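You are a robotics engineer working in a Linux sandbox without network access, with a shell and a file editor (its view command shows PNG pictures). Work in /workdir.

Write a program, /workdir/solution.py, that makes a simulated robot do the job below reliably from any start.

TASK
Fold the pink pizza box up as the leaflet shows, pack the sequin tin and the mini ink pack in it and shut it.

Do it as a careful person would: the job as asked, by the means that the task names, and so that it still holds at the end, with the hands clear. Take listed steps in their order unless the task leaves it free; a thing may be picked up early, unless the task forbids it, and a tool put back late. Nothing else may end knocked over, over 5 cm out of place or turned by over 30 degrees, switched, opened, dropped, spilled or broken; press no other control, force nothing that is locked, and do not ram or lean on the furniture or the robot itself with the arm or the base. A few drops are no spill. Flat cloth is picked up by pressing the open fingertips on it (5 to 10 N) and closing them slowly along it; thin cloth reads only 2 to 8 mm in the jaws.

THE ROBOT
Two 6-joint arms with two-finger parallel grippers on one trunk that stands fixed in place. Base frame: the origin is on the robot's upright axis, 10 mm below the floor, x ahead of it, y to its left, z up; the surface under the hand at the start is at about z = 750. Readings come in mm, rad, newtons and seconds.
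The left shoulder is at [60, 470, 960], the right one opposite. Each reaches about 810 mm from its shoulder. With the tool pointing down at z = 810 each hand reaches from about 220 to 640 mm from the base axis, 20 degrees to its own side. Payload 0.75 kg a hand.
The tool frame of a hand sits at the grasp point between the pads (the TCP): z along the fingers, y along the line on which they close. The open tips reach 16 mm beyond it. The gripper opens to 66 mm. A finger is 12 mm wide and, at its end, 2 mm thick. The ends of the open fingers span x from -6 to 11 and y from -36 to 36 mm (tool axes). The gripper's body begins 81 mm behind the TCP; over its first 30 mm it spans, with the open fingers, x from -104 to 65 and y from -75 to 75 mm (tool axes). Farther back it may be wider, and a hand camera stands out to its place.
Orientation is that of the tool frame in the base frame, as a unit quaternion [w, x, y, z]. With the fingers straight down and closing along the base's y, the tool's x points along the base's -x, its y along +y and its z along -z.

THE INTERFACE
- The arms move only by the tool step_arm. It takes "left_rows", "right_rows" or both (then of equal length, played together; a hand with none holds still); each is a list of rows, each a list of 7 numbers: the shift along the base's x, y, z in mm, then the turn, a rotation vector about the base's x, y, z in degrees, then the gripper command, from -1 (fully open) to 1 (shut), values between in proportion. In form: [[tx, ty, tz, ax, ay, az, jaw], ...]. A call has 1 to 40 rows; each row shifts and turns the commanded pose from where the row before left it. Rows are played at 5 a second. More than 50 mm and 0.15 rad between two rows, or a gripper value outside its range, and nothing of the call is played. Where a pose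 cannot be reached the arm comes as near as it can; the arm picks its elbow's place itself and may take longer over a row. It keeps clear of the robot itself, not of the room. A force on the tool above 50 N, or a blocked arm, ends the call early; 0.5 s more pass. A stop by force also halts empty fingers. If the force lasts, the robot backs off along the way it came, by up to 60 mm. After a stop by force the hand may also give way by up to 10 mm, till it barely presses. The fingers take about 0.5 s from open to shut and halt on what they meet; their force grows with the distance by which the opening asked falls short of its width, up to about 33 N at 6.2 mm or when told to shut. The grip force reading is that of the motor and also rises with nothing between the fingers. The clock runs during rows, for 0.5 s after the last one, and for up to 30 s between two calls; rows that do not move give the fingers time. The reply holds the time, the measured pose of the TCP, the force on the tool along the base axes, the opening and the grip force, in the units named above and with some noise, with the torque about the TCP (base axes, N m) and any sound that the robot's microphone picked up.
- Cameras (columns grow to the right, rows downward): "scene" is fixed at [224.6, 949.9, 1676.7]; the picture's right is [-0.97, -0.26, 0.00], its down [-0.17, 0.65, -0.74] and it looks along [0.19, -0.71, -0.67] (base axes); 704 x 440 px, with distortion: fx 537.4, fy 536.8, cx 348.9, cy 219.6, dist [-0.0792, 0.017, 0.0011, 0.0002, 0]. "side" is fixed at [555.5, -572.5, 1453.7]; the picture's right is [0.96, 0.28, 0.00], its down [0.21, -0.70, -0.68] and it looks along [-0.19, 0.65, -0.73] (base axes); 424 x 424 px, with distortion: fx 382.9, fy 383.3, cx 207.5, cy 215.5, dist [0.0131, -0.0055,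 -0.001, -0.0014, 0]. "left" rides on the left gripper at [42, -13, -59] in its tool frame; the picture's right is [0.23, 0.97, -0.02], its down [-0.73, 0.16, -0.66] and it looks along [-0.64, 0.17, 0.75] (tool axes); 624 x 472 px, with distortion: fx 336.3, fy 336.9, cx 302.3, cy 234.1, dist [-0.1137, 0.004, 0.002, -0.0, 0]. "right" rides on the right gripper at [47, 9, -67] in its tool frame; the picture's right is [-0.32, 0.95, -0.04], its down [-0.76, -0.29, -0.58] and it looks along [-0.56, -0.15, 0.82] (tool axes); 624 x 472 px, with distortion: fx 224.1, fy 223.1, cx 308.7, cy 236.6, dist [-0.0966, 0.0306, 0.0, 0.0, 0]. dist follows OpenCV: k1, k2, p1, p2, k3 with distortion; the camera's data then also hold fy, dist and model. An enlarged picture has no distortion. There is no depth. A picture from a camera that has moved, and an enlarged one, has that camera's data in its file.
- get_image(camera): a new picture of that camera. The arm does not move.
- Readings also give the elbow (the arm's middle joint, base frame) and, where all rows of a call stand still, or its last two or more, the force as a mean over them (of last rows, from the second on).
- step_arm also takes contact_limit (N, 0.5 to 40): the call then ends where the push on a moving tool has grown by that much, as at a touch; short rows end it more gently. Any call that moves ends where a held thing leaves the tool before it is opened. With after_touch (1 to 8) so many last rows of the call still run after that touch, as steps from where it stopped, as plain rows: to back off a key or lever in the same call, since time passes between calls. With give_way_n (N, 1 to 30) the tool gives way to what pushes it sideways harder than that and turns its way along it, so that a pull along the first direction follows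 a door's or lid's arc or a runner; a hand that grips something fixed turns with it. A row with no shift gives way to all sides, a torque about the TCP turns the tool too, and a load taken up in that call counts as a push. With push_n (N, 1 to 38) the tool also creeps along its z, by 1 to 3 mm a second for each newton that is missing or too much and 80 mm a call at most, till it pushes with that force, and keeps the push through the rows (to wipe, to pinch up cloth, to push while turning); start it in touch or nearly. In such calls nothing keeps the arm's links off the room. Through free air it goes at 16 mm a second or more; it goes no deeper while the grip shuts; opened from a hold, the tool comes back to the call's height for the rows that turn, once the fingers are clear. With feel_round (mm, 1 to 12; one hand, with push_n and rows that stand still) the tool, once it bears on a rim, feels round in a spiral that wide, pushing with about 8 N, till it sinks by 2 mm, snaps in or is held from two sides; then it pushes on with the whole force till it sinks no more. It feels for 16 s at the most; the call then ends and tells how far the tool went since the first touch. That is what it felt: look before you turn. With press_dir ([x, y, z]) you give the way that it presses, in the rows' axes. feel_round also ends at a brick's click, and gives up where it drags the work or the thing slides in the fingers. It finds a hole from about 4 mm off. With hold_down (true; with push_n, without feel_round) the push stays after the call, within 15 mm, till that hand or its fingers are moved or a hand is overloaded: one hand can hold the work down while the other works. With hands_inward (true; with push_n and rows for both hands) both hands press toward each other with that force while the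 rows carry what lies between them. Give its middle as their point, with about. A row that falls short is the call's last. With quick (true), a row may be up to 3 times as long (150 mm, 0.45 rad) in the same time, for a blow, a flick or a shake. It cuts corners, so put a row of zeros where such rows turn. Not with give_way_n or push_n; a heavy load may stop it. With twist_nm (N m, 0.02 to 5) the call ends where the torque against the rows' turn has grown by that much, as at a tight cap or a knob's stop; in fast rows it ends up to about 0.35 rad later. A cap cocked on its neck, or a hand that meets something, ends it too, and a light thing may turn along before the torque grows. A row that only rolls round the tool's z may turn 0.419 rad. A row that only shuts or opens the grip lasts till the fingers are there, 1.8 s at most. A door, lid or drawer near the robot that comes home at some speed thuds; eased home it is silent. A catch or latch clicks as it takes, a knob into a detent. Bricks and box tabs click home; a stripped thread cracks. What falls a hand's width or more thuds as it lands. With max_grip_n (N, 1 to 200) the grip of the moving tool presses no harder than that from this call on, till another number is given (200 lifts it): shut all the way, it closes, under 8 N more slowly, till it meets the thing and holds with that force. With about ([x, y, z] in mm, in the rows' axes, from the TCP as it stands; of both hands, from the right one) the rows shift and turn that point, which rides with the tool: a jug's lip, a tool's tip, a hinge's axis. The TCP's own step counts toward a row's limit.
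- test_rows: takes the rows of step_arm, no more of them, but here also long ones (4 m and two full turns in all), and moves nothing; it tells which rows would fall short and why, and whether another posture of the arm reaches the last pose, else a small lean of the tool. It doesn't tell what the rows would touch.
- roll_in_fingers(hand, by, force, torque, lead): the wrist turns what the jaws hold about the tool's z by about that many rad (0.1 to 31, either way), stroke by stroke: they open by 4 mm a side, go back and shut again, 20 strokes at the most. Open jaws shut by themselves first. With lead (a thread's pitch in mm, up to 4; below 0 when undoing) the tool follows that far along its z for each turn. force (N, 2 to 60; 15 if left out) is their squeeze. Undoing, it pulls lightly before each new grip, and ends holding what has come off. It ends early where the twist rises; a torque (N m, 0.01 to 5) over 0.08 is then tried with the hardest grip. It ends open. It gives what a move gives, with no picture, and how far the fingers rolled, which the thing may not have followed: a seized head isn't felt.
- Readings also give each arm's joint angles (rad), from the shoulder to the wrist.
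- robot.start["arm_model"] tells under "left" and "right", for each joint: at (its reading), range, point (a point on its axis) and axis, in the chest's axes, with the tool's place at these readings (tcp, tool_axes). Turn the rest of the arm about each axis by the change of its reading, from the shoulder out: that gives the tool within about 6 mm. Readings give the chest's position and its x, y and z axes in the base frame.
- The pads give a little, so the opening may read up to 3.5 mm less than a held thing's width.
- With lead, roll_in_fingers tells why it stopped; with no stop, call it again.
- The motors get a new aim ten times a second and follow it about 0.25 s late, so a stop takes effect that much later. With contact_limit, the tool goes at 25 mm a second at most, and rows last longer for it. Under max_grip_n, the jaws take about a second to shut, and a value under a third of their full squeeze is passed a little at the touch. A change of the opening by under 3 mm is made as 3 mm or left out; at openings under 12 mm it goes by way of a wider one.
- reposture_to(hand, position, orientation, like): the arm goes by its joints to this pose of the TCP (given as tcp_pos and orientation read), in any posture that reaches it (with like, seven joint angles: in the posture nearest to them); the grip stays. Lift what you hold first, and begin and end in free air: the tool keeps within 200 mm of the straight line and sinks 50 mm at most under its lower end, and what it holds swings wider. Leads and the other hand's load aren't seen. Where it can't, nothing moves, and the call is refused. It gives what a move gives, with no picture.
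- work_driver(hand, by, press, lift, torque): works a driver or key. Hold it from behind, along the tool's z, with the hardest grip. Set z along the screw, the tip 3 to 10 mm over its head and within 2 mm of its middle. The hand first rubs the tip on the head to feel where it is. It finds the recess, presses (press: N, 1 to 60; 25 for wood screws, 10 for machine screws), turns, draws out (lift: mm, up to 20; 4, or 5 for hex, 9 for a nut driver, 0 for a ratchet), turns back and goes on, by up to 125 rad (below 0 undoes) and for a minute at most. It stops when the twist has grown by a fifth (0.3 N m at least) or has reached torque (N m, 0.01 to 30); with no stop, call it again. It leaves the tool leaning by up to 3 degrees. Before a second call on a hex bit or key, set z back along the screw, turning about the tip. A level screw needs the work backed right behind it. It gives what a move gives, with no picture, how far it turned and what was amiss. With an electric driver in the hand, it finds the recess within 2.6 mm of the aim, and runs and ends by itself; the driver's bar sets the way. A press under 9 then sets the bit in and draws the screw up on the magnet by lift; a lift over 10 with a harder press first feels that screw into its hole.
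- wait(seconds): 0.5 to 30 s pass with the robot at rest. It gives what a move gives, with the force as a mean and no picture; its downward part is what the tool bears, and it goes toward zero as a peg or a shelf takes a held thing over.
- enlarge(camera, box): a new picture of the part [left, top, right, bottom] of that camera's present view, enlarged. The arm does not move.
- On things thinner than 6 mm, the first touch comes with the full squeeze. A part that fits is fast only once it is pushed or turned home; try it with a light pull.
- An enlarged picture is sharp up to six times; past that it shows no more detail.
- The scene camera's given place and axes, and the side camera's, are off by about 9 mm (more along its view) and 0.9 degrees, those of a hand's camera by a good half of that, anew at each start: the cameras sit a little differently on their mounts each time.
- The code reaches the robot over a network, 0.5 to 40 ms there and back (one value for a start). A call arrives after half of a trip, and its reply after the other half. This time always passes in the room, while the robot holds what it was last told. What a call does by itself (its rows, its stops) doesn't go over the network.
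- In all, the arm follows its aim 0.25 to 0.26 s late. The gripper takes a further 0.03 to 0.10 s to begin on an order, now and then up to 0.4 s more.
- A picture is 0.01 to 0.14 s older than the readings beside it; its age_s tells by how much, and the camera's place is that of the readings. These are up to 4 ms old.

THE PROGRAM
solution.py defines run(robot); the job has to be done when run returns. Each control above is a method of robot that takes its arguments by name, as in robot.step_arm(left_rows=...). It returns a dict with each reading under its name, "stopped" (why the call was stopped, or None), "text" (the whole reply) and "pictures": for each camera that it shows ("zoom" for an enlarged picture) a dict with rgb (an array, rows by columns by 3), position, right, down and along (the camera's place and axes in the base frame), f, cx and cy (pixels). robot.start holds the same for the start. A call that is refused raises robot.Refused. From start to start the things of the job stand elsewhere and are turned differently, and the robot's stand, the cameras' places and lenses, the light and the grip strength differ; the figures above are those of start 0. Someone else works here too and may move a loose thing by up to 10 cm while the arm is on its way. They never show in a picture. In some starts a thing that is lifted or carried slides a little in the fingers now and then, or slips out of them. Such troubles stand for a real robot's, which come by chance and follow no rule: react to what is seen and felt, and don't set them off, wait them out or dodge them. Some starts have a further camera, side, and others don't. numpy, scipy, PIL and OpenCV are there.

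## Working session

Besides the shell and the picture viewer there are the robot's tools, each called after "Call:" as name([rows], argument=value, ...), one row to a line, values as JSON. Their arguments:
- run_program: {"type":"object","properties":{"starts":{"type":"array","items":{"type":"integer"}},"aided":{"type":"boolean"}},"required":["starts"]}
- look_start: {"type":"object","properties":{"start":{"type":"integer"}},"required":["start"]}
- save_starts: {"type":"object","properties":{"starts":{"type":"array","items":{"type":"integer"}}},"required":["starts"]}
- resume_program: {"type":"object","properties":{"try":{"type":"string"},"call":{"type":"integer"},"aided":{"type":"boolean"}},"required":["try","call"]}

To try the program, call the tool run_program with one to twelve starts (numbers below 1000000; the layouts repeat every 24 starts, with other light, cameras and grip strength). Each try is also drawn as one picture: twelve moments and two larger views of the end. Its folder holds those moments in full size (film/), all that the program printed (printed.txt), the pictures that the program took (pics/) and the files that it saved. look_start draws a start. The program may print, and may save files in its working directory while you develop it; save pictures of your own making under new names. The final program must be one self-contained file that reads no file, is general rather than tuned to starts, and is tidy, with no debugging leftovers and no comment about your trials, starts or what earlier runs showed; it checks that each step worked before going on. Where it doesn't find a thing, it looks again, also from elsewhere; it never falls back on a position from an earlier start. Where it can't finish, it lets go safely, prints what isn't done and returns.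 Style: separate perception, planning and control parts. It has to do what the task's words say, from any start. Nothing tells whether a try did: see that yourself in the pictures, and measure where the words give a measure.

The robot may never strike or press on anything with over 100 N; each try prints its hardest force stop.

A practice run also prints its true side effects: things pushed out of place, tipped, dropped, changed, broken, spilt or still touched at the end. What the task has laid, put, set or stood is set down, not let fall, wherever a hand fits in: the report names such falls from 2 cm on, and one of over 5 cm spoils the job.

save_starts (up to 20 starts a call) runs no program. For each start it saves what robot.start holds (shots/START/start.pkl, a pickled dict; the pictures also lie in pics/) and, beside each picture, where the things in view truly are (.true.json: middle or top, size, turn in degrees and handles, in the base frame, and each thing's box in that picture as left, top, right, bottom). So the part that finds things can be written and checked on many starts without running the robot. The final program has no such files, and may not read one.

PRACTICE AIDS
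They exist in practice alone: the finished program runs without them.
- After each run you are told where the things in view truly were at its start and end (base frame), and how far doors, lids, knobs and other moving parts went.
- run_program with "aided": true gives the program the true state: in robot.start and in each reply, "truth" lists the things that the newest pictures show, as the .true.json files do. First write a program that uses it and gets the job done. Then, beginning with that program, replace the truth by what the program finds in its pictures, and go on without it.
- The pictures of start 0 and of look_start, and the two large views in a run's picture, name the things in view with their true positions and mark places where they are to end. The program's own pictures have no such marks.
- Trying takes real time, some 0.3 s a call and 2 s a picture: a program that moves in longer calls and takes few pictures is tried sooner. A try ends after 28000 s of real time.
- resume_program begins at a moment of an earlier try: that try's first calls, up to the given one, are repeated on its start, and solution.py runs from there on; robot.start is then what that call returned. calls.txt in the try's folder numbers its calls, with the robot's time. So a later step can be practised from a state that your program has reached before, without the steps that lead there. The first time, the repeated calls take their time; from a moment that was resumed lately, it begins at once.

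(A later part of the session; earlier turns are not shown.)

```bash
cd /workdir && ls && wc -l src/*.py dev/*.py
```

```text
dev
old
pics
runs
shots
solution.py
src
start0
   281 src/a_geometry.py
   583 src/b_perception.py
   243 src/c_control.py
   532 src/d_planning.py
   398 src/e_job.py
    29 dev/c1.py
    37 dev/c2.py
    18 dev/c3.py
    12 dev/c4.py
    10 dev/common.py
    29 dev/dry.py
     0 dev/e1.py
    18 dev/e2.py
    18 dev/e3.py
    25 dev/e4.py
    27 dev/fake.py
    32 dev/feas.py
     8 dev/h1.py
    58 dev/hooks.py
     8 dev/it.py
    41 dev/lib.py
    18 dev/looks.py
    19 dev/m1.py
    15 dev/m2.py
    10 dev/m3.py
    12 dev/m4.py
     9 dev/m5.py
    12 dev/mont.py
    13 dev/p1.py
    17 dev/sv.py
     7 dev/t1.py
    18 dev/t2.py
    18 dev/top.py
    10 dev/wr.py
  2585 total
```

```bash
cd /workdir && cat src/a_geometry.py src/c_control.py
```

```text
"""Folds the pizza box as its leaflet shows, packs the tin and the ink pack, and shuts it.

Lengths are in mm and angles in degrees, but for joint angles and rotation vectors (rad).
"""
import re
from itertools import accumulate, chain

import cv2
import numpy as np
from scipy.ndimage import binary_opening
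from scipy.optimize import least_squares, minimize
from scipy.spatial.transform import Rotation

# ======================================================================================
# Geometry
# ======================================================================================

X, Y, Z = np.eye(3)
LEFT, RIGHT = 'left', 'right'


def sin(degrees):
    return np.sin(np.radians(degrees))


def cos(degrees):
    return np.cos(np.radians(degrees))


def wrap(degrees, period=360):
    return (degrees + period / 2) % period - period / 2


def bearing(v):
    return np.degrees(np.arctan2(v[1], v[0]))


def unit(v):
    v = np.asarray(v, float)
    return v / np.maximum(np.linalg.norm(v, axis=-1, keepdims=True), 1e-9)


def exp(vector):
    return cv2.Rodrigues(np.asarray(vector, float))[0]


def log(R):
    return Rotation.from_matrix(R).as_rotvec()


def pose(R, p=(0, 0, 0)):
    T = np.eye(4)
    T[:3, :3], T[:3, 3] = R, p
    return T


def shift(x=0, y=0, z=0):
    return pose(np.eye(3), (x, y, z))


def turn(axis, degrees):
    return pose(exp(np.asarray(axis) * np.radians(degrees)))


def inv(T):
    return pose(T[:3, :3].T, -T[:3, :3].T @ T[:3, 3])


def apply(T, points):
    return np.asarray(points, float) @ T[:3, :3].T + T[:3, 3]


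def small_motion(six):
    return pose(exp(six[:3]), six[3:])


def difference(A, B):
    """The shift and the rotation vector, in base axes, that lead from pose A to pose B."""
    return B[:3, 3] - A[:3, 3], log(B[:3, :3] @ A[:3, :3].T)


def attitude(yaw, lean=0, toward=0):
    """Fingers down, the camera looking along `yaw`, the wrist leaning to the bearing `toward`."""
    return turn([-sin(toward), cos(toward), 0], lean) @ turn(Z, yaw) @ turn(Y, 180)


class Block:
    """An upright block with rounded corners. Its frame lies in the middle of its top."""

    def __init__(self, frame, size, rounding=0):
        self.frame, self.size, self.rounding = frame, np.asarray(size, float), rounding
        self.top, self.yaw = frame[:3, 3], bearing(frame[:3, 0])

    def beside(self, points):
        """The distance of points from its outline, seen from above; negative inside."""
        out = np.abs(apply(inv(self.frame), points)[..., :2]) - self.size[:2] / 2 + self.rounding
        return np.linalg.norm(np.maximum(out, 0), axis=-1) + np.minimum(out.max(-1), 0) - self.rounding

    def distance(self, points):
        return np.maximum(self.beside(points), points[..., 2] - self.top[2])


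# ---- The arms. Poses of a hand are those of the point midway between its fingertips. ----

SHOULDER = {LEFT: np.array([60., 470, 960]), RIGHT: np.array([60., -470, 960])}
UPPER_ARM = np.array([59.55, 0, 300])
FOREARM, HAND_LENGTH = 300, 216
TCP_TO_TIP = shift(z=16)
JOINT_LOW = np.radians([-170, -100, 22, -172, -100, -172])
JOINT_HIGH = np.radians([170, 69, 176, 172, 124, 172])
HAND_BODY = np.array([(x, s * y, z) for s in (-1, 1) for x, y, z in (
    (-15, 75, -97), (15, 75, -97), (-104, 25, -100), (68, 28, -72), (68, 28, -100), (-30, 35, -190), (30, 35, -190))], float)
PLATFORM_FRONT, PLATFORM_TOP = 183, 848


def about_y(a):
    c, s = np.cos(a), np.sin(a)
    return np.array([[c, 0, s], [0, 1, 0], [-s, 0, c]])


def about_z(a):
    c, s = np.cos(a), np.sin(a)
    return np.array([[c, -s, 0], [s, c, 0], [0, 0, 1]])


def arm_chain(hand, q):
    """The hand's pose, and a point on each joint's axis with that axis."""
    waist = about_z(q[0])
    upper = waist @ about_y(q[1])
    fore = upper @ about_y(q[2])
    rolled = fore @ about_z(q[3])
    tool = rolled @ about_y(q[4]) @ about_z(q[5])
    shoulder = SHOULDER[hand]
    elbow = shoulder + upper @ UPPER_ARM
    wrist = elbow + FOREARM * fore[:, 2]
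    points = np.array([shoulder, shoulder, elbow, wrist, wrist, wrist])
    axes = np.array([Z, waist[:, 1], waist[:, 1], fore[:, 2], rolled[:, 1], tool[:, 2]])
    return pose(tool, wrist + HAND_LENGTH * tool[:, 2]), points, axes


def forward(hand, q):
    return arm_chain(hand, q)[0]


def inverse(hand, T):
    """The joint angles for poses of the hand. For a pose too far away, the elbow is beyond its limit."""
    x, y, z = np.moveaxis(T[..., :3, 3] - HAND_LENGTH * T[..., :3, 2] - SHOULDER[hand], -1, 0)
    upper, crank = np.linalg.norm(UPPER_ARM), np.arctan2(UPPER_ARM[0], UPPER_ARM[2])
    c = (x * x + y * y + z * z - upper ** 2 - FOREARM ** 2) / (2 * upper * FOREARM)
    bend, waist = np.arccos(np.clip(c, -1, 1)) - np.maximum(c - 1, 0), np.arctan2(y, x)
    lift = np.arctan2(np.hypot(x, y), z) - crank - np.arctan2(FOREARM * np.sin(bend), upper + FOREARM * c)
    fore = Rotation.from_euler('ZY', np.stack([waist, lift + bend + crank], -1).reshape(-1, 2)).as_matrix()
    M = fore.swapaxes(1, 2).reshape(T[..., :3, :3].shape) @ T[..., :3, :3]
    return np.stack([waist, lift, bend + crank, np.arctan2(M[..., 1, 2], M[..., 0, 2]),
                     np.arccos(np.clip(M[..., 2, 2], -1, 1)), np.arctan2(M[..., 2, 1], -M[..., 2, 0])], -1)


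def hand_outline(jaw):
    """Points on the outside of the tapering fingers and of the hand's body."""
    return np.r_[[(x, s * (jaw / 2 + 2 + back / 4), -back) for back in (0, 12, 25, 40, 55, 75) for s in (-1, 1)
                  for x in (-4.3 - 0.21 * back, 7.7 + min(0.51 * back, 22))], HAND_BODY]


def gravity_torques(hand, q):
    T, points, axes = arm_chain(hand, q)
    shoulder, elbow, wrist = points[[0, 2, 3]]
    masses = [(1, (shoulder + elbow) / 2, 0.8), (2, (elbow + wrist) / 2, 0.75),
              (5, wrist + 90 * T[:3, 2] - 12 * T[:3, 0], 0.75)]
    torques = np.zeros(6)
    for last, centre, mass in masses:
        moments = (np.cross(centre - points, -9.81e-3 * mass * Z) * axes).sum(1)
        torques[:last + 1] += moments[:last + 1]
    return torques


def read_joints(reply, hand):
    q = np.delete(np.array(reply[hand + '_joint angles']), 2)
    return q * [-1, 1, 1, -1, 1, -1] if hand == LEFT else q


def read_tcp(reply, hand):
    w, x, y, z = reply[hand + '_orientation']
    return pose(Rotation.from_quat([x, y, z, w]).as_matrix(), reply[hand + '_tcp_pos'])


# ---- The box. Its frame lies in the middle of the base's card: x across, y toward the lid. ----

CARD = 1.6
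WALL = 52.0
HALF_WIDTH, HALF_LENGTH = 81.0, 64.6
SIDES = {'left': -1, 'right': 1}


class Panel:
    """A convex piece of the flat blank. `creases` numbers the edges that are not cut."""

    def __init__(self, parent, pivot, outward, corners, creases):
        self.parent = parent
        self.hinge = shift(*pivot) @ turn(Z, outward)
        self.unhinge = inv(self.hinge)
        self.corners = np.array([(x, y, 0.) for x, y in corners])
        self.edges = np.roll(self.corners, -1, 0) - self.corners
        self.normals = unit(np.cross(self.edges, Z))
        self.normals *= np.sign(self.normals[0] @ (self.corners[0] - self.corners.mean(0)))
        self.cut = [i for i in range(len(corners)) if i not in creases]


def make_panels():
    def strip(parent, y0, half0, y1, half1, creases):
        return Panel(parent, (0, y0), 90 * np.sign(y0),
                     [(-half0, y0), (half0, y0), (half1, y1), (-half1, y1)], creases)

    panels = {'base': strip(None, -64.6, 81, 64.6, 81, (0, 1, 2, 3)),
              'front wall': strip('base', -64.6, 82.3, -116.6, 82.3, (0, 2)),
              'wall top': strip('front wall', -116.6, 78.7, -121.4, 78.7, (0, 2)),
              'inner wall': strip('wall top', -121.4, 78.7, -171.3, 75.9, (0,)),
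              'back wall': strip('base', 64.6, 81.3, 116.7, 81.3, (0, 2)),
              'lid': strip('back wall', 116.7, 77.2, 238.6, 77.2, (0, 1, 2, 3)),
              'lid flap': strip('lid', 238.6, 73.7, 282.7, 61.7, (0,))}
    for side, s in SIDES.items():
        def piece(parent, pivot, outward, corners, creases):
            return Panel(parent, (s * pivot[0], pivot[1]), outward,
                         [(s * x, y) for x, y in corners], creases)
        wall = side + ' side'
        panels[wall] = piece('base', (81, 0), 90 - 90 * s,
                             [(81, -62.3), (81, 62.3), (133, 62.3), (133, -62.3)], (0, 1, 3))
        panels[side + ' front ear'] = piece(wall, (81, -62.3), -90, [
            (83.5, -62.3), (131.7, -62.3), (131.7, -101), (122, -121.6), (83.5, -121.6)], (0,))
        panels[side + ' back ear'] = piece(wall, (81, 62.3), 90, [
            (83.5, 62.3), (131.7, 62.3), (131.7, 99.5), (122, 119), (83.5, 119)], (0,))
        panels[side + ' lid wing'] = piece('lid', (77.2, 116.7), 90 - 90 * s, [
            (77.2, 233.8), (77.2, 121.6), (86, 123.2), (95.8, 129.2), (105.3, 139.8), (114.3, 153.8),
            (122.9, 170.8), (122.9, 216.3)], (0,))
    return panels


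PANELS = make_panels()
HINGES = [name for name in PANELS if name != 'base']
CORNER_COUNTS = np.cumsum([len(panel.corners) for panel in PANELS.values()])


def hanging_on(names):
    """These panels and all that move with them."""
    found = []
    for name in HINGES:
        if name in names or PANELS[name].parent in found:
            found.append(name)
    return found


class Box:
    """Where the box is and how far each crease is folded."""

    def __init__(self, values):
        self.values = {'roll': 0., 'pitch': 0., **dict.fromkeys(HINGES, 0.), **values}
        v = self.values
        self.frame = (shift(v['x'], v['y'], v['z']) @ turn(Z, v['yaw'])
                      @ turn(X, v['pitch']) @ turn(Y, v['roll']))
        self.placed = {'base': self.frame}
        for name in HINGES:
            self.placed[name] = self.hinge(name) @ turn(Y, -v[name]) @ PANELS[name].unhinge

    def __getitem__(self, name):
        return self.values[name]

    def but(self, changes):
        return Box({**self.values, **dict(changes)})

    def hinge(self, name):
        """The frame of a crease: x along the unfolded flap, z to the side that it folds to."""
        return self.placed[PANELS[name].parent] @ PANELS[name].hinge

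    def corners(self, name):
        return apply(self.placed[name], PANELS[name].corners)

    def all_corners(self):
        return np.concatenate([self.corners(name) for name in PANELS])

    @property
    def top(self):
        return self.all_corners()[:, 2].max()
from a_geometry import *
# ======================================================================================
# Control
# ======================================================================================

OPEN, SHUT = 66, 0
GRIP_STIFFNESS = 2.8
JOINT_STIFFNESS = np.array([150, 210, 220, 50, 60, 20.])


class Trouble(Exception):
    """A step could not be done as planned."""


class Way:
    """A waypoint: the hand's pose, its opening, and a downward push at `at` along the tool's y."""

    def __init__(self, T, jaw=None, push=0, at=0, speed=25, spin=6):
        self.T, self.jaw, self.push, self.at, self.speed, self.spin = T, jaw, push, at, speed, spin


class Arm:
    """Turns true poses into rows that make up for the arm's zero errors, sag and friction."""

    def __init__(self, hand):
        self.hand = hand
        self.zero_error, self.footing = np.zeros(6), np.eye(4)
        self.jaw = OPEN
        self.trim = np.zeros(6)
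        self.command = self.aim = self.heading = self.torque = None

    def restart(self, command, joints):
        self.command, self.aim = command, joints
        self.heading, self.torque, self.trim = np.zeros((3, 6))

    def pose_at(self, joints):
        return self.footing @ forward(self.hand, joints + self.zero_error)

    @property
    def target(self):
        return self.pose_at(self.aim)

    def joints_at(self, T):
        """The joint readings at which the hand truly has these poses."""
        return inverse(self.hand, inv(self.footing) @ T) - self.zero_error

    def solve(self, T):
        q = self.joints_at(T)
        return q if np.all((q > JOINT_LOW) & (q < JOINT_HIGH)) else None

    def above(self, T, height):
        """The pose raised to this height, and drawn in as far as the arm's reach needs."""
        raised = shift(z=max(0, height - T[2, 3])) @ T
        inward = unit((SHOULDER[self.hand] - T[:3, 3]) * [1, 1, 0])
        poses = (shift(*inward * way) @ raised for way in range(0, 100, 5))
        return next((T for T in poses if self.solve(T) is not None), raised)

    def command_before(self, rows):
        T = self.command
        for row in rows[::-1]:
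            T = pose(exp(-np.radians(row[3:6])) @ T[:3, :3], T[:3, 3] - row[:3])
        return T

    def rows_to_joints(self, q, push=0, at=0):
        T, points, axes = arm_chain(self.hand, q)
        torque = np.cross(axes, apply(T, at * Y) - points) @ (-push * Z) / 1000
        change = q - self.aim + (torque - self.torque) / JOINT_STIFFNESS
        self.heading = np.clip(self.heading + change / np.radians(0.06), -1, 1)
        self.aim, self.torque = q, torque
        g = gravity_torques(self.hand, q)
        friction = np.radians([0.18, 0.41 + 0.115 * abs(g[1] - torque[1]), 0.5, 0.17, 0.28, 0.19])
        sag = np.radians([0, 0.17 + 0.18 * g[1], 0.42, 0.8 * g[3], 0.4 * g[4] - 0.06, 0])
        lead = self.trim - sag + friction * self.heading + torque / JOINT_STIFFNESS
        command = forward(self.hand, q + lead) @ inv(TCP_TO_TIP)
        step, rotation = difference(self.command, command)
        self.command = command
        n = int(max(np.linalg.norm(step) / 49, np.linalg.norm(rotation) / 0.148)) + 1
        return [[*map(float, np.r_[step, np.degrees(rotation)] / n), float(1 - 2 * self.jaw / OPEN)]] * n

    def rows_along(self, ways):
        """Rows for straight moves through the waypoints."""
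        here, plan = self.target, []
        for way in ways:
            step, rotation = difference(here, way.T)
            n = int(max(np.linalg.norm(step) / way.speed, np.degrees(np.linalg.norm(rotation)) / way.spin)) + 1
            for t in np.arange(1, n + 1) / n:
                q = self.solve(pose(exp(rotation * t) @ here[:3, :3], here[:3, 3] + step * t))
                if q is None or np.abs(q - (plan[-1][0] if plan else self.aim)).max() > 1:
                    raise Trouble(f'the {self.hand} arm cannot reach {np.round(way.T[:3, 3])}')
                plan.append((q, way))
            here = way.T
        rows = []
        for q, way in plan:
            self.jaw = self.jaw if way.jaw is None else way.jaw
            rows += self.rows_to_joints(q, way.push, way.at)
        return rows

    def rows_swinging(self, T):
        """Rows for a straight move in free air in which the wrist's joints turn evenly."""
        start, end, here = self.aim, self.solve(T), self.target
        if end is None:
            raise Trouble(f'the {self.hand} arm cannot reach {np.round(T[:3, 3])}')
        step = T[:3, 3] - here[:3, 3]
        n = int(max(np.linalg.norm(step) / 28, np.abs(end - start).max() / 0.12)) + 1
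        rows = []
        for t in np.arange(1, n + 1) / n:
            even = start + (end - start) * t
            q = self.solve(pose(self.pose_at(even)[:3, :3], here[:3, 3] + step * t))
            rows += self.rows_to_joints(even if q is None or np.abs(q - even).max() > 0.6 else q)
        return rows


def padded(rows):
    """The hands' rows at equal length: the hand that is done first holds still."""
    count = max(map(len, rows.values()))
    return {hand: r + [[0.] * 6 + r[-1][6:]] * (count - len(r)) for hand, r in rows.items()}


class Rig:
    """The robot's two arms."""

    def __init__(self, robot):
        self.robot, self.reply = robot, robot.start
        self.arms = {hand: Arm(hand) for hand in SHOULDER}
        self.clicks = 0

    def joints(self, hand):
        return read_joints(self.reply, hand)

    def where(self, hand):
        return self.arms[hand].pose_at(self.joints(hand))

    def target(self, hand):
        return self.arms[hand].target

    def width(self, hand):
        return self.reply[hand + '_grip_width']

    def squeeze(self, hand):
        return self.reply[hand + '_grip_force']

    def adopt(self, calibration):
        for hand, arm in self.arms.items():
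            arm.zero_error, arm.footing = calibration.zero_error(hand), calibration.footing(hand)

    def order(self, hand, T):
        """Gives the arm an absolute command, from which rows can be reckoned."""
        x, y, z, w = Rotation.from_matrix(T[:3, :3]).as_quat().tolist()
        self.reply = self.robot.reposture_to(hand=hand, position=T[:3, 3].tolist(), orientation=[w, x, y, z],
                                             like=self.reply[hand + '_joint angles'])

    def anchor(self, hand):
        T = shift(z=15) @ read_tcp(self.reply, hand)
        self.order(hand, T)
        self.arms[hand].restart(T, self.joints(hand))

    def play(self, rows, carrying=False, **options):
        """Plays rows of one or both hands.

        Card that is being folded may lose touch with a finger, which stops the call. The rows then go on.
        """
        rows, done = padded(rows), 0
        while done < max(map(len, rows.values())):
            self.reply = self.robot.step_arm(**{hand + '_rows': r[done:done + 40] for hand, r in rows.items()}, **options)
            self.clicks += str(self.reply.get('heard')).count('click')
            fault = self.reply['stopped'] or next((key for key in self.reply if 'out of reach' in key), None)
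            lost = fault and not carrying and re.search(r'row (\d+).*left the tool', fault)
            done += int(lost.group(1)) if lost else 40
            for hand, arm in self.arms.items():
                if hand in rows and lost:
                    print('LOST', TAP.n, fault)
                    self.order(hand, arm.command_before(rows[hand][done:]))
                elif hand in rows and fault:
                    arm.restart(read_tcp(self.reply, hand), self.joints(hand))
            if fault and not lost:
                raise Trouble(fault)

    def move(self, hand, *ways, **options):
        self.play({hand: self.arms[hand].rows_along(ways)}, **options)

    def hover(self, hand, T, height, jaw):
        """Goes up to at least this height and over to above the pose."""
        arm = self.arms[hand]
        if arm.target[2, 3] < height - 1:
            self.move(hand, Way(arm.above(arm.target, height)))
        arm.jaw = jaw
        self.play({hand: arm.rows_swinging(arm.above(T, height))})

    def descend(self, hand, T):
        drop = self.target(hand)[2, 3] - T[2, 3]
        if drop > 0.5:
            self.move(hand, *(Way(shift(z=min(z, drop)) @ T) for z in (50, 12)), Way(T, speed=6))

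    def travel(self, hand, T, height, jaw):
        self.hover(hand, T, height, jaw)
        self.descend(hand, T)

    def grip(self, hand, jaw, **options):
        self.arms[hand].jaw = jaw
        self.play({hand: [[0.] * 6 + [float(1 - 2 * jaw / OPEN)]] * 2}, **options)

    def pinch(self, hand, force):
        """Narrows the jaws till they squeeze with about this force. They cannot move by less than 3 mm."""
        arm = self.arms[hand]
        self.grip(hand, arm.jaw - 3.5)
        for _ in range(4):
            jaw = arm.jaw - (force - self.squeeze(hand)) / GRIP_STIFFNESS
            if abs(jaw - arm.jaw) < 0.7:
                break
            self.grip(hand, max(jaw, arm.jaw) + 3.2)
            self.grip(hand, jaw)

    def let_go(self, hand):
        """After a stop: opens, and backs out along the fingers and upward."""
        self.grip(hand, min(OPEN, max(self.arms[hand].jaw, self.width(hand) + 18)), max_grip_n=200)
        way_out = unit(Z - self.where(hand)[:3, 2])
        self.reply = self.robot.step_arm(**{hand + '_rows': [
            [*map(float, 12 * way_out), 0., 0., 0., float(1 - 2 * self.arms[hand].jaw / OPEN)]] * 6})

    def wait(self, seconds):
        self.reply = self.robot.wait(seconds=seconds)

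    def trim(self, hand):
        """In free air: learns by how much the joints miss their aim."""
        arm = self.arms[hand]
        arm.trim = np.clip(arm.trim + 0.8 * (arm.aim - self.joints(hand)), -0.01, 0.01)

    def follow(self, hand, ways, force=6):
        """Goes from waypoint to waypoint, and makes up for the give of the arm up to about this force."""
        arm = self.arms[hand]
        limit = force * np.array([0.6, 0.6, 0.4, 0.2, 0.2, 0.03]) / JOINT_STIFFNESS
        for way in ways:
            self.move(hand, way)
            arm.trim = np.clip(arm.trim + 0.6 * (arm.aim - self.joints(hand)), -limit, limit)
        arm.trim = np.zeros(6)

    def move_both(self, left, right):
        """Both hands pass their waypoints in step."""
        rows = {LEFT: [], RIGHT: []}
        for ways in zip(left, right):
            for hand, part in padded({h: self.arms[h].rows_along([way]) for h, way in zip(rows, ways)}).items():
                rows[hand] += part
        self.play(rows)
```

```bash
cd /workdir && cat src/b_perception.py | head -330
```

```text
from a_geometry import *
# ======================================================================================
# Perception
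# ======================================================================================

TABLE_GUESS = 742
PLACE_SPREADS = {'x': 15, 'y': 15, 'yaw': 6}
BOARD_HEIGHT, TUB_HEIGHT, LEAFLET_SLOPE = 8, 95, 0.55


def sample(image, uv):
    uv = np.asarray(uv, np.float32)
    return cv2.remap(image, uv[..., 0], uv[..., 1], cv2.INTER_LINEAR, borderMode=cv2.BORDER_REPLICATE)


class View:
    """One picture with its lens and the camera's given seat on its hand or in the room."""

    def __init__(self, camera, picture, reading):
        self.camera, self.rgb = camera, picture['rgb']
        U, _, V = np.linalg.svd(np.array([picture['right'], picture['down'], picture['along']], float).T)
        self.seat = pose(U @ V, picture['position'])
        self.joints = {hand: read_joints(reading, hand) for hand in SHOULDER}
        self.widths = {hand: reading[hand + '_grip_width'] for hand in SHOULDER}
        if camera in SHOULDER:
            self.seat = inv(read_tcp(reading, camera) @ TCP_TO_TIP) @ self.seat
        self.focal = np.array([picture['f'], picture.get('fy', picture['f'])], float)
        self.centre = np.array([picture['cx'], picture['cy']], float)
        self.dist = np.array(picture.get('dist', np.zeros(5)), float)
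        self.size = np.array(self.rgb.shape[1::-1])
        smooth = cv2.GaussianBlur(self.rgb.astype(np.float32), (0, 0), 0.7)
        self.logs = np.log(smooth + 8)
        self.pink = self.logs @ np.float32([0.45, -1, 0.55])
        self.light = self.logs.mean(2)
        dark = (smooth.max(2) < 62).astype(np.uint8)
        self.robot = cv2.dilate(cv2.erode(dark, np.ones((7, 7))), np.ones((11, 11)))

    def project(self, T, points):
        """Pixels of points as seen from the camera pose T; far off the picture if behind it."""
        C = (np.asarray(points, float) - T[:3, 3]) @ T[:3, :3]
        k1, k2, p1, p2, k3 = self.dist
        depth = np.maximum(C[..., 2], 1e-2)
        x, y = C[..., 0] / depth, C[..., 1] / depth
        r2 = np.minimum(x * x + y * y, 2.6)
        k = 1 + r2 * (k1 + r2 * (k2 + r2 * k3))
        a, b = np.clip(x, -2, 2), np.clip(y, -2, 2)
        u = x * k + 2 * p1 * a * b + p2 * (r2 + 2 * a * a)
        v = y * k + 2 * p2 * a * b + p1 * (r2 + 2 * b * b)
        return np.clip(np.stack([u, v], -1) * self.focal + self.centre, -2e4, 2e4)

    def rays(self, T, uv):
        K = np.array([[self.focal[0], 0, self.centre[0]], [0, self.focal[1], self.centre[1]], [0, 0, 1]])
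        xy = cv2.undistortPoints(np.asarray(uv, float).reshape(-1, 1, 2), K, self.dist).reshape(-1, 2)
        return np.c_[xy, np.ones(len(xy))] @ T[:3, :3].T

    def shows(self, uv):
        """Whether pixels are in the picture and not taken by the robot's dark body."""
        inside = np.all((uv > 2) & (uv < self.size - 3), -1)
        at = np.clip(np.round(uv).astype(int), 0, self.size - 1)
        return inside & (self.robot[at[..., 1], at[..., 0]] == 0)


def edge_samples(step=4):
    """Points along the cuts and creases of the flat blank: panel number, place, direction, outward normal."""
    rows = []
    for number, name in enumerate(HINGES, 1):
        panel = PANELS[name]
        for i in (0, *panel.cut):
            n = int(np.linalg.norm(panel.edges[i]) / step)
            for t in (np.arange(n) + 0.5) / max(n, 1):
                point = panel.corners[i] + t * panel.edges[i]
                if name == 'inner wall' and i == 2 and 28 < abs(point[0]) < 62:
                    point = point + 2 * panel.normals[i]
                rows.append((number, point, unit(panel.edges[i]), panel.normals[i]))
    return [np.array(column) for column in zip(*rows)]


EDGE_PANEL, EDGE_POINT, EDGE_ALONG, EDGE_OUT = edge_samples()


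def place_points(box, panels, points):
    T = np.array([box.placed[name] for name in PANELS])[panels]
    return np.einsum('nij,nj->ni', T[:, :3, :3], points) + T[:, :3, 3]


def first_hits(box, eye, points):
    """For rays from the eye through the points: how far along (1 at the point) each meets each panel."""
    hits = np.full((len(PANELS), len(points)), np.inf)
    for number, (name, panel) in enumerate(PANELS.items()):
        T = inv(box.placed[name])
        start, rays = apply(T, eye), (points - eye) @ T[:3, :3].T
        t = -start[2] / np.where(np.abs(rays[:, 2]) < 1e-9, 1e-9, rays[:, 2])
        met = start + rays * t[:, None]
        inside = np.all(met @ panel.normals.T <= (panel.corners * panel.normals).sum(1), 1) & (t > 0)
        hits[number, inside] = t[inside]
    return hits


class Edges:
    """The box's edges that were found in a view, within `reach` pixels of where they were expected.

    The outline shows as a drop in pinkness, an edge in front of other card as a step in brightness.
    """

    def __init__(self, view, T, box, reach, without=()):
        self.view = view
        eye = T[:3, 3]
        absent = np.isin(list(PANELS), list(without))
        facing = np.array([np.sign(apply(inv(box.placed[name]), eye)[2]) for name in PANELS])
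        faces = np.array([box.placed[name][:3, 2] for name in PANELS]) * facing[:, None]
        points = EDGE_POINT + np.outer(facing[EDGE_PANEL], Z) * CARD / 2
        placed = place_points(box, EDGE_PANEL, points)
        uv = view.project(T, placed)
        along = unit(view.project(T, place_points(box, EDGE_PANEL, points + EDGE_ALONG)) - uv)
        normal = along[:, ::-1] * [1, -1]
        outward = ((view.project(T, place_points(box, EDGE_PANEL, points + EDGE_OUT)) - uv) * normal).sum(1)
        normal *= np.sign(outward)[:, None]
        window = int(np.clip(reach / 2, 3, 8))
        hits = first_hits(box, eye, placed)
        beyond = first_hits(box, eye, eye + view.rays(T, np.clip(uv + normal * (window + 1), -50, view.size + 50)))
        hits[absent] = beyond[absent] = hits[EDGE_PANEL, np.arange(len(placed))] = np.inf
        outline = np.isinf(beyond.min(0))
        distinct = outline | ((faces[EDGE_PANEL] * faces[beyond.argmin(0)]).sum(1) < cos(30))
        keep = (hits.min(0) > 0.997) & view.shows(uv) & distinct & ~absent[EDGE_PANEL]
        uv, normal, self.expected = uv[keep], normal[keep], EDGE_PANEL[keep]
        offset, self.strength = self.search(view, uv, normal, outline[keep], reach, window)
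        found = self.strength > 1
        self.panels, self.points, self.outline = self.expected[found], points[keep][found], outline[keep][found]
        self.normal, self.pixels = normal[found], (uv + normal * offset[:, None])[found]

    @staticmethod
    def search(view, uv, normal, outline, reach, window):
        if not len(uv):
            return np.zeros(0), np.zeros(0)
        steps = np.arange(-reach - window - 1, reach + window + 1.1, 0.5)
        line = uv[:, None] + normal[:, None] * steps[:, None]
        k = 2 * window
        kernel = np.r_[np.ones(k), 0, -np.ones(k)].astype(np.float32)[None] / k
        drop = np.where(outline[:, None], cv2.filter2D(sample(view.pink, line), -1, kernel) / 0.06,
                        np.abs(cv2.filter2D(sample(view.light, line), -1, kernel)) / 0.1)
        clear = cv2.erode(view.shows(line).astype(np.uint8), np.ones((1, 2 * k + 1)))
        drop, steps = (drop * clear)[:, k:-k], steps[k:-k]
        best = drop[:, 2:-2].argmax(1) + 2
        a, b, c = (drop[np.arange(len(uv)), best + i] for i in (-2, 0, 2))
        offset = steps[best] + np.clip(0.5 * (a - c) / np.minimum(a - 2 * b + c, -1e-6), -1, 1)
        return offset, np.where(b >= np.maximum(a, c), b, 0)

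    def misses(self, T, box):
        uv = self.view.project(T, place_points(box, self.panels, self.points))
        return ((uv - self.pixels) * self.normal).sum(1)


def soften(residuals, scale):
    """Residuals whose squares sum to the Cauchy loss."""
    return np.sign(residuals) * np.sqrt(np.log1p((residuals / scale) ** 2))


def solve(residuals, spread, start=None, rounds=6):
    """Gauss-Newton steps for unknowns that have a normal prior of this spread about zero."""
    spread = np.asarray(spread, float)
    start = np.zeros(len(spread)) if start is None else start / spread
    return spread * least_squares(lambda x: np.r_[residuals(x * spread), x], start,
                                  diff_step=None, max_nfev=rounds, method='trf', x_scale=3).x


def table_grid(z, cell):
    x, y = np.meshgrid(np.arange(0, 860, cell), np.arange(-620, 800, cell), indexing='ij')
    return np.stack([x, y, np.full(x.shape, z)], -1).astype(float)


def find_blank(view, T, z, cell=4):
    """The place of the flat blank on the table that best explains the pink in a view."""
    grid = table_grid(z, cell)
    uv = view.project(T, grid)
    seen, pink = view.shows(uv).astype(np.float32), sample(view.pink, uv)
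    size, best = 2 * int(330 / cell) + 1, (-np.inf, None)
    for yaw in range(-180, 180, 6):
        blank, shape = Box({'x': 0, 'y': 0, 'z': 0, 'yaw': yaw}), np.zeros((size, size), np.float32)
        for name in PANELS:
            cv2.fillConvexPoly(shape, np.round(blank.corners(name)[:, 1::-1] / cell + size // 2).astype(np.int32), 1)
        ring = cv2.dilate(shape, cv2.getStructuringElement(cv2.MORPH_ELLIPSE, (17, 17))) - shape
        (n_in, s_in), (n_out, s_out) = ([correlate(image, mask) for image in (seen, pink * seen)]
                                        for mask in (shape, ring))
        n_in, n_out = np.maximum(n_in, 1), np.maximum(n_out, 1)
        score = (s_in / n_in - s_out / n_out) * np.sqrt(n_in * n_out / (n_in + n_out))
        if score.max() > best[0]:
            x, y, _ = grid.reshape(-1, 3)[score.argmax()]
            best = score.max(), Box({'x': x, 'y': y, 'z': z, 'yaw': yaw})
    return best[1]


def resect(view, T, box, reaches):
    """Moves the camera till the box's edges fit. Gives them, or None if too few of them fit."""
    x = np.zeros(6)
    for reach in reaches:
        edges = Edges(view, T @ small_motion(x), box, reach)
        if len(edges.pixels) < 30:
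            return None
        x = solve(lambda x: soften(edges.misses(T @ small_motion(x), box), max(0.7, reach / 6)),
                  [0.06] * 3 + [15] * 3, x, 15)
    good = np.abs(edges.misses(T @ small_motion(x), box)) < 1.5
    return edges if good.sum() > max(40, 0.6 * len(edges.expected)) else None


class Calibration:
    """How far the joints' zeros, the cameras and the right shoulder are from where they are read."""

    def __init__(self, errors=None):
        self.errors = errors or {}

    def zero_error(self, hand):
        return self.errors.get(hand + ' joints', np.zeros(6))

    def footing(self, hand):
        return small_motion(self.errors.get(hand + ' shoulder', np.zeros(6)))

    def hand(self, hand, joints):
        return self.footing(hand) @ forward(hand, joints + self.zero_error(hand))

    def seat(self, view):
        error = self.errors.get(view.camera, np.zeros(6))
        return pose(exp(error[:3]) @ view.seat[:3, :3], view.seat[:3, 3] + error[3:])

    def camera(self, view):
        if view.camera not in SHOULDER:
            return self.seat(view)
        return self.hand(view.camera, view.joints[view.camera]) @ self.seat(view)


def calibrate(all_edges, blank):
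    """Finds the calibration and the blank's place with which all views of the blank agree."""
    spreads = {}
    for camera in sorted({edges.view.camera for edges in all_edges}):
        spreads[camera] = [0.01] * 3 + [8] * 3
        if camera in SHOULDER:
            spreads[camera + ' joints'] = [0.01] * 3 + [0.04] * 3
        if camera == RIGHT:
            spreads[camera + ' shoulder'] = [0.002] * 3 + [6] * 3

    def unpack(x):
        moved = blank.but({key: blank[key] + d for key, d in zip(('x', 'y', 'z', 'yaw'), x)})
        return Calibration(dict(zip(spreads, x[4:].reshape(-1, 6)))), moved

    def residuals(x, scale):
        calibration, box = unpack(x)
        return np.concatenate([0.5 * soften(edges.misses(calibration.camera(edges.view), box), scale)
                               for edges in all_edges])

    x, spread = None, np.r_[60, 60, 15, 10, np.concatenate(list(spreads.values()))]
    for scale in (20, 4, 1):
        x = solve(lambda x: residuals(x, scale), spread, x, 12)
    return unpack(x)


class Survey:
    """Collects views of the flat blank, which serves as the calibration target."""

    def __init__(self):
        self.calibration, self.blank, self.found = Calibration(), None, []

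    def count(self, camera):
        return sum(edges.view.camera == camera for edges in self.found)

    def add(self, view):
        T, known = self.calibration.camera(view), self.count(view.camera)
        on_hand = view.camera in SHOULDER
        blank = find_blank(view, T, TABLE_GUESS) if on_hand and not known else self.blank
        edges = resect(view, T, blank, (40, 24, 12, 6, 3) if on_hand else (70, 40, 20, 10, 5, 3))
        if edges:
            self.found.append(edges)
            self.blank = self.blank or blank
            if on_hand and known in (0, 2):
                self.adjust()

    def adjust(self):
        self.calibration, self.blank = calibrate(self.found, self.blank)

    def settle(self):
        """Adjusts to all views and drops those that disagree. Tells whether enough are left."""
        for _ in range(2 if self.found else 0):
            self.adjust()
            self.found = [edges for edges in self.found if np.median(np.abs(
                edges.misses(self.calibration.camera(edges.view), self.blank))) < 1.5] or self.found[:1]
        return min(self.count(LEFT), self.count(RIGHT)) >= 7

    def pink_levels(self):
        """For each camera, the pinkness midway between the card's and the table's."""
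        levels = {}
        for edges in self.found:
            across = edges.pixels + 4 * np.multiply.outer([1, -1], edges.normal)
            levels.setdefault(edges.view.camera, []).extend(sample(edges.view.pink, across).mean(0))
        return {camera: np.median(values) for camera, values in levels.items()}


def stamp(reach, cell, yaw):
    """The cells of a square kernel, in the frame of a thing that is turned by `yaw`."""
    steps = np.arange(-int(reach / cell), int(reach / cell) + 1) * cell
    x, y = np.meshgrid(steps, steps, indexing='ij')
    return apply(turn(Z, -yaw), np.stack([x, y, 0 * x], -1))


def correlate(image, kernel):
    return cv2.filter2D(image.astype(np.float32), -1, kernel.astype(np.float32), borderType=cv2.BORDER_CONSTANT)


class Table:
    """The table's front edge, the foot of what stands at its back, and the board on it."""

    CELL = 4

    def __init__(self, survey):
        self.z = survey.blank['z'] - CARD / 2
        self.grid = grid = table_grid(self.z, self.CELL)
        colour, slope = self.mosaic(survey)
        self.board = self.find_board(colour)
        on_blank = np.isfinite(first_hits(survey.blank, 1e6 * Z, grid.reshape(-1, 3))).any(0).reshape(slope.shape)
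        lines = ((slope > 0.22) & (self.board.beside(grid) > 30) & (grid[..., 0] > PLATFORM_FRONT)
                 & (cv2.dilate(on_blank.astype(np.uint8), np.ones((7, 7))) == 0))
        self.front = self.find_front(grid[lines & (grid[..., 0] < 430)])
        _, parts, stats, _ = cv2.connectedComponentsWithStats((lines & (self.inward(grid) > 280)).astype(np.uint8))
        standing = (parts > 0) & (stats[parts, cv2.CC_STAT_AREA] > 25)
        foot = np.where(standing, grid[..., 0], grid[-1, 0, 0]).min(0)
        paper = ((np.abs(grid[..., 0] - foot - 35) < 23) & (colour[..., 2] > 0)).sum(0) > 2
        self.leaflet, self.tubs = ((np.where(kind, foot, 1e3) + np.abs(grid[0, :, 1] - grid[0, :, 1:2])).min(1)
                                   for kind in (True, binary_opening(~paper, np.ones(15))))

    def mosaic(self, survey):
        """Seen from above, the colour against the table's and its slope, as medians over the views."""
        colours, slopes = [], []
        for edges in survey.found:
```

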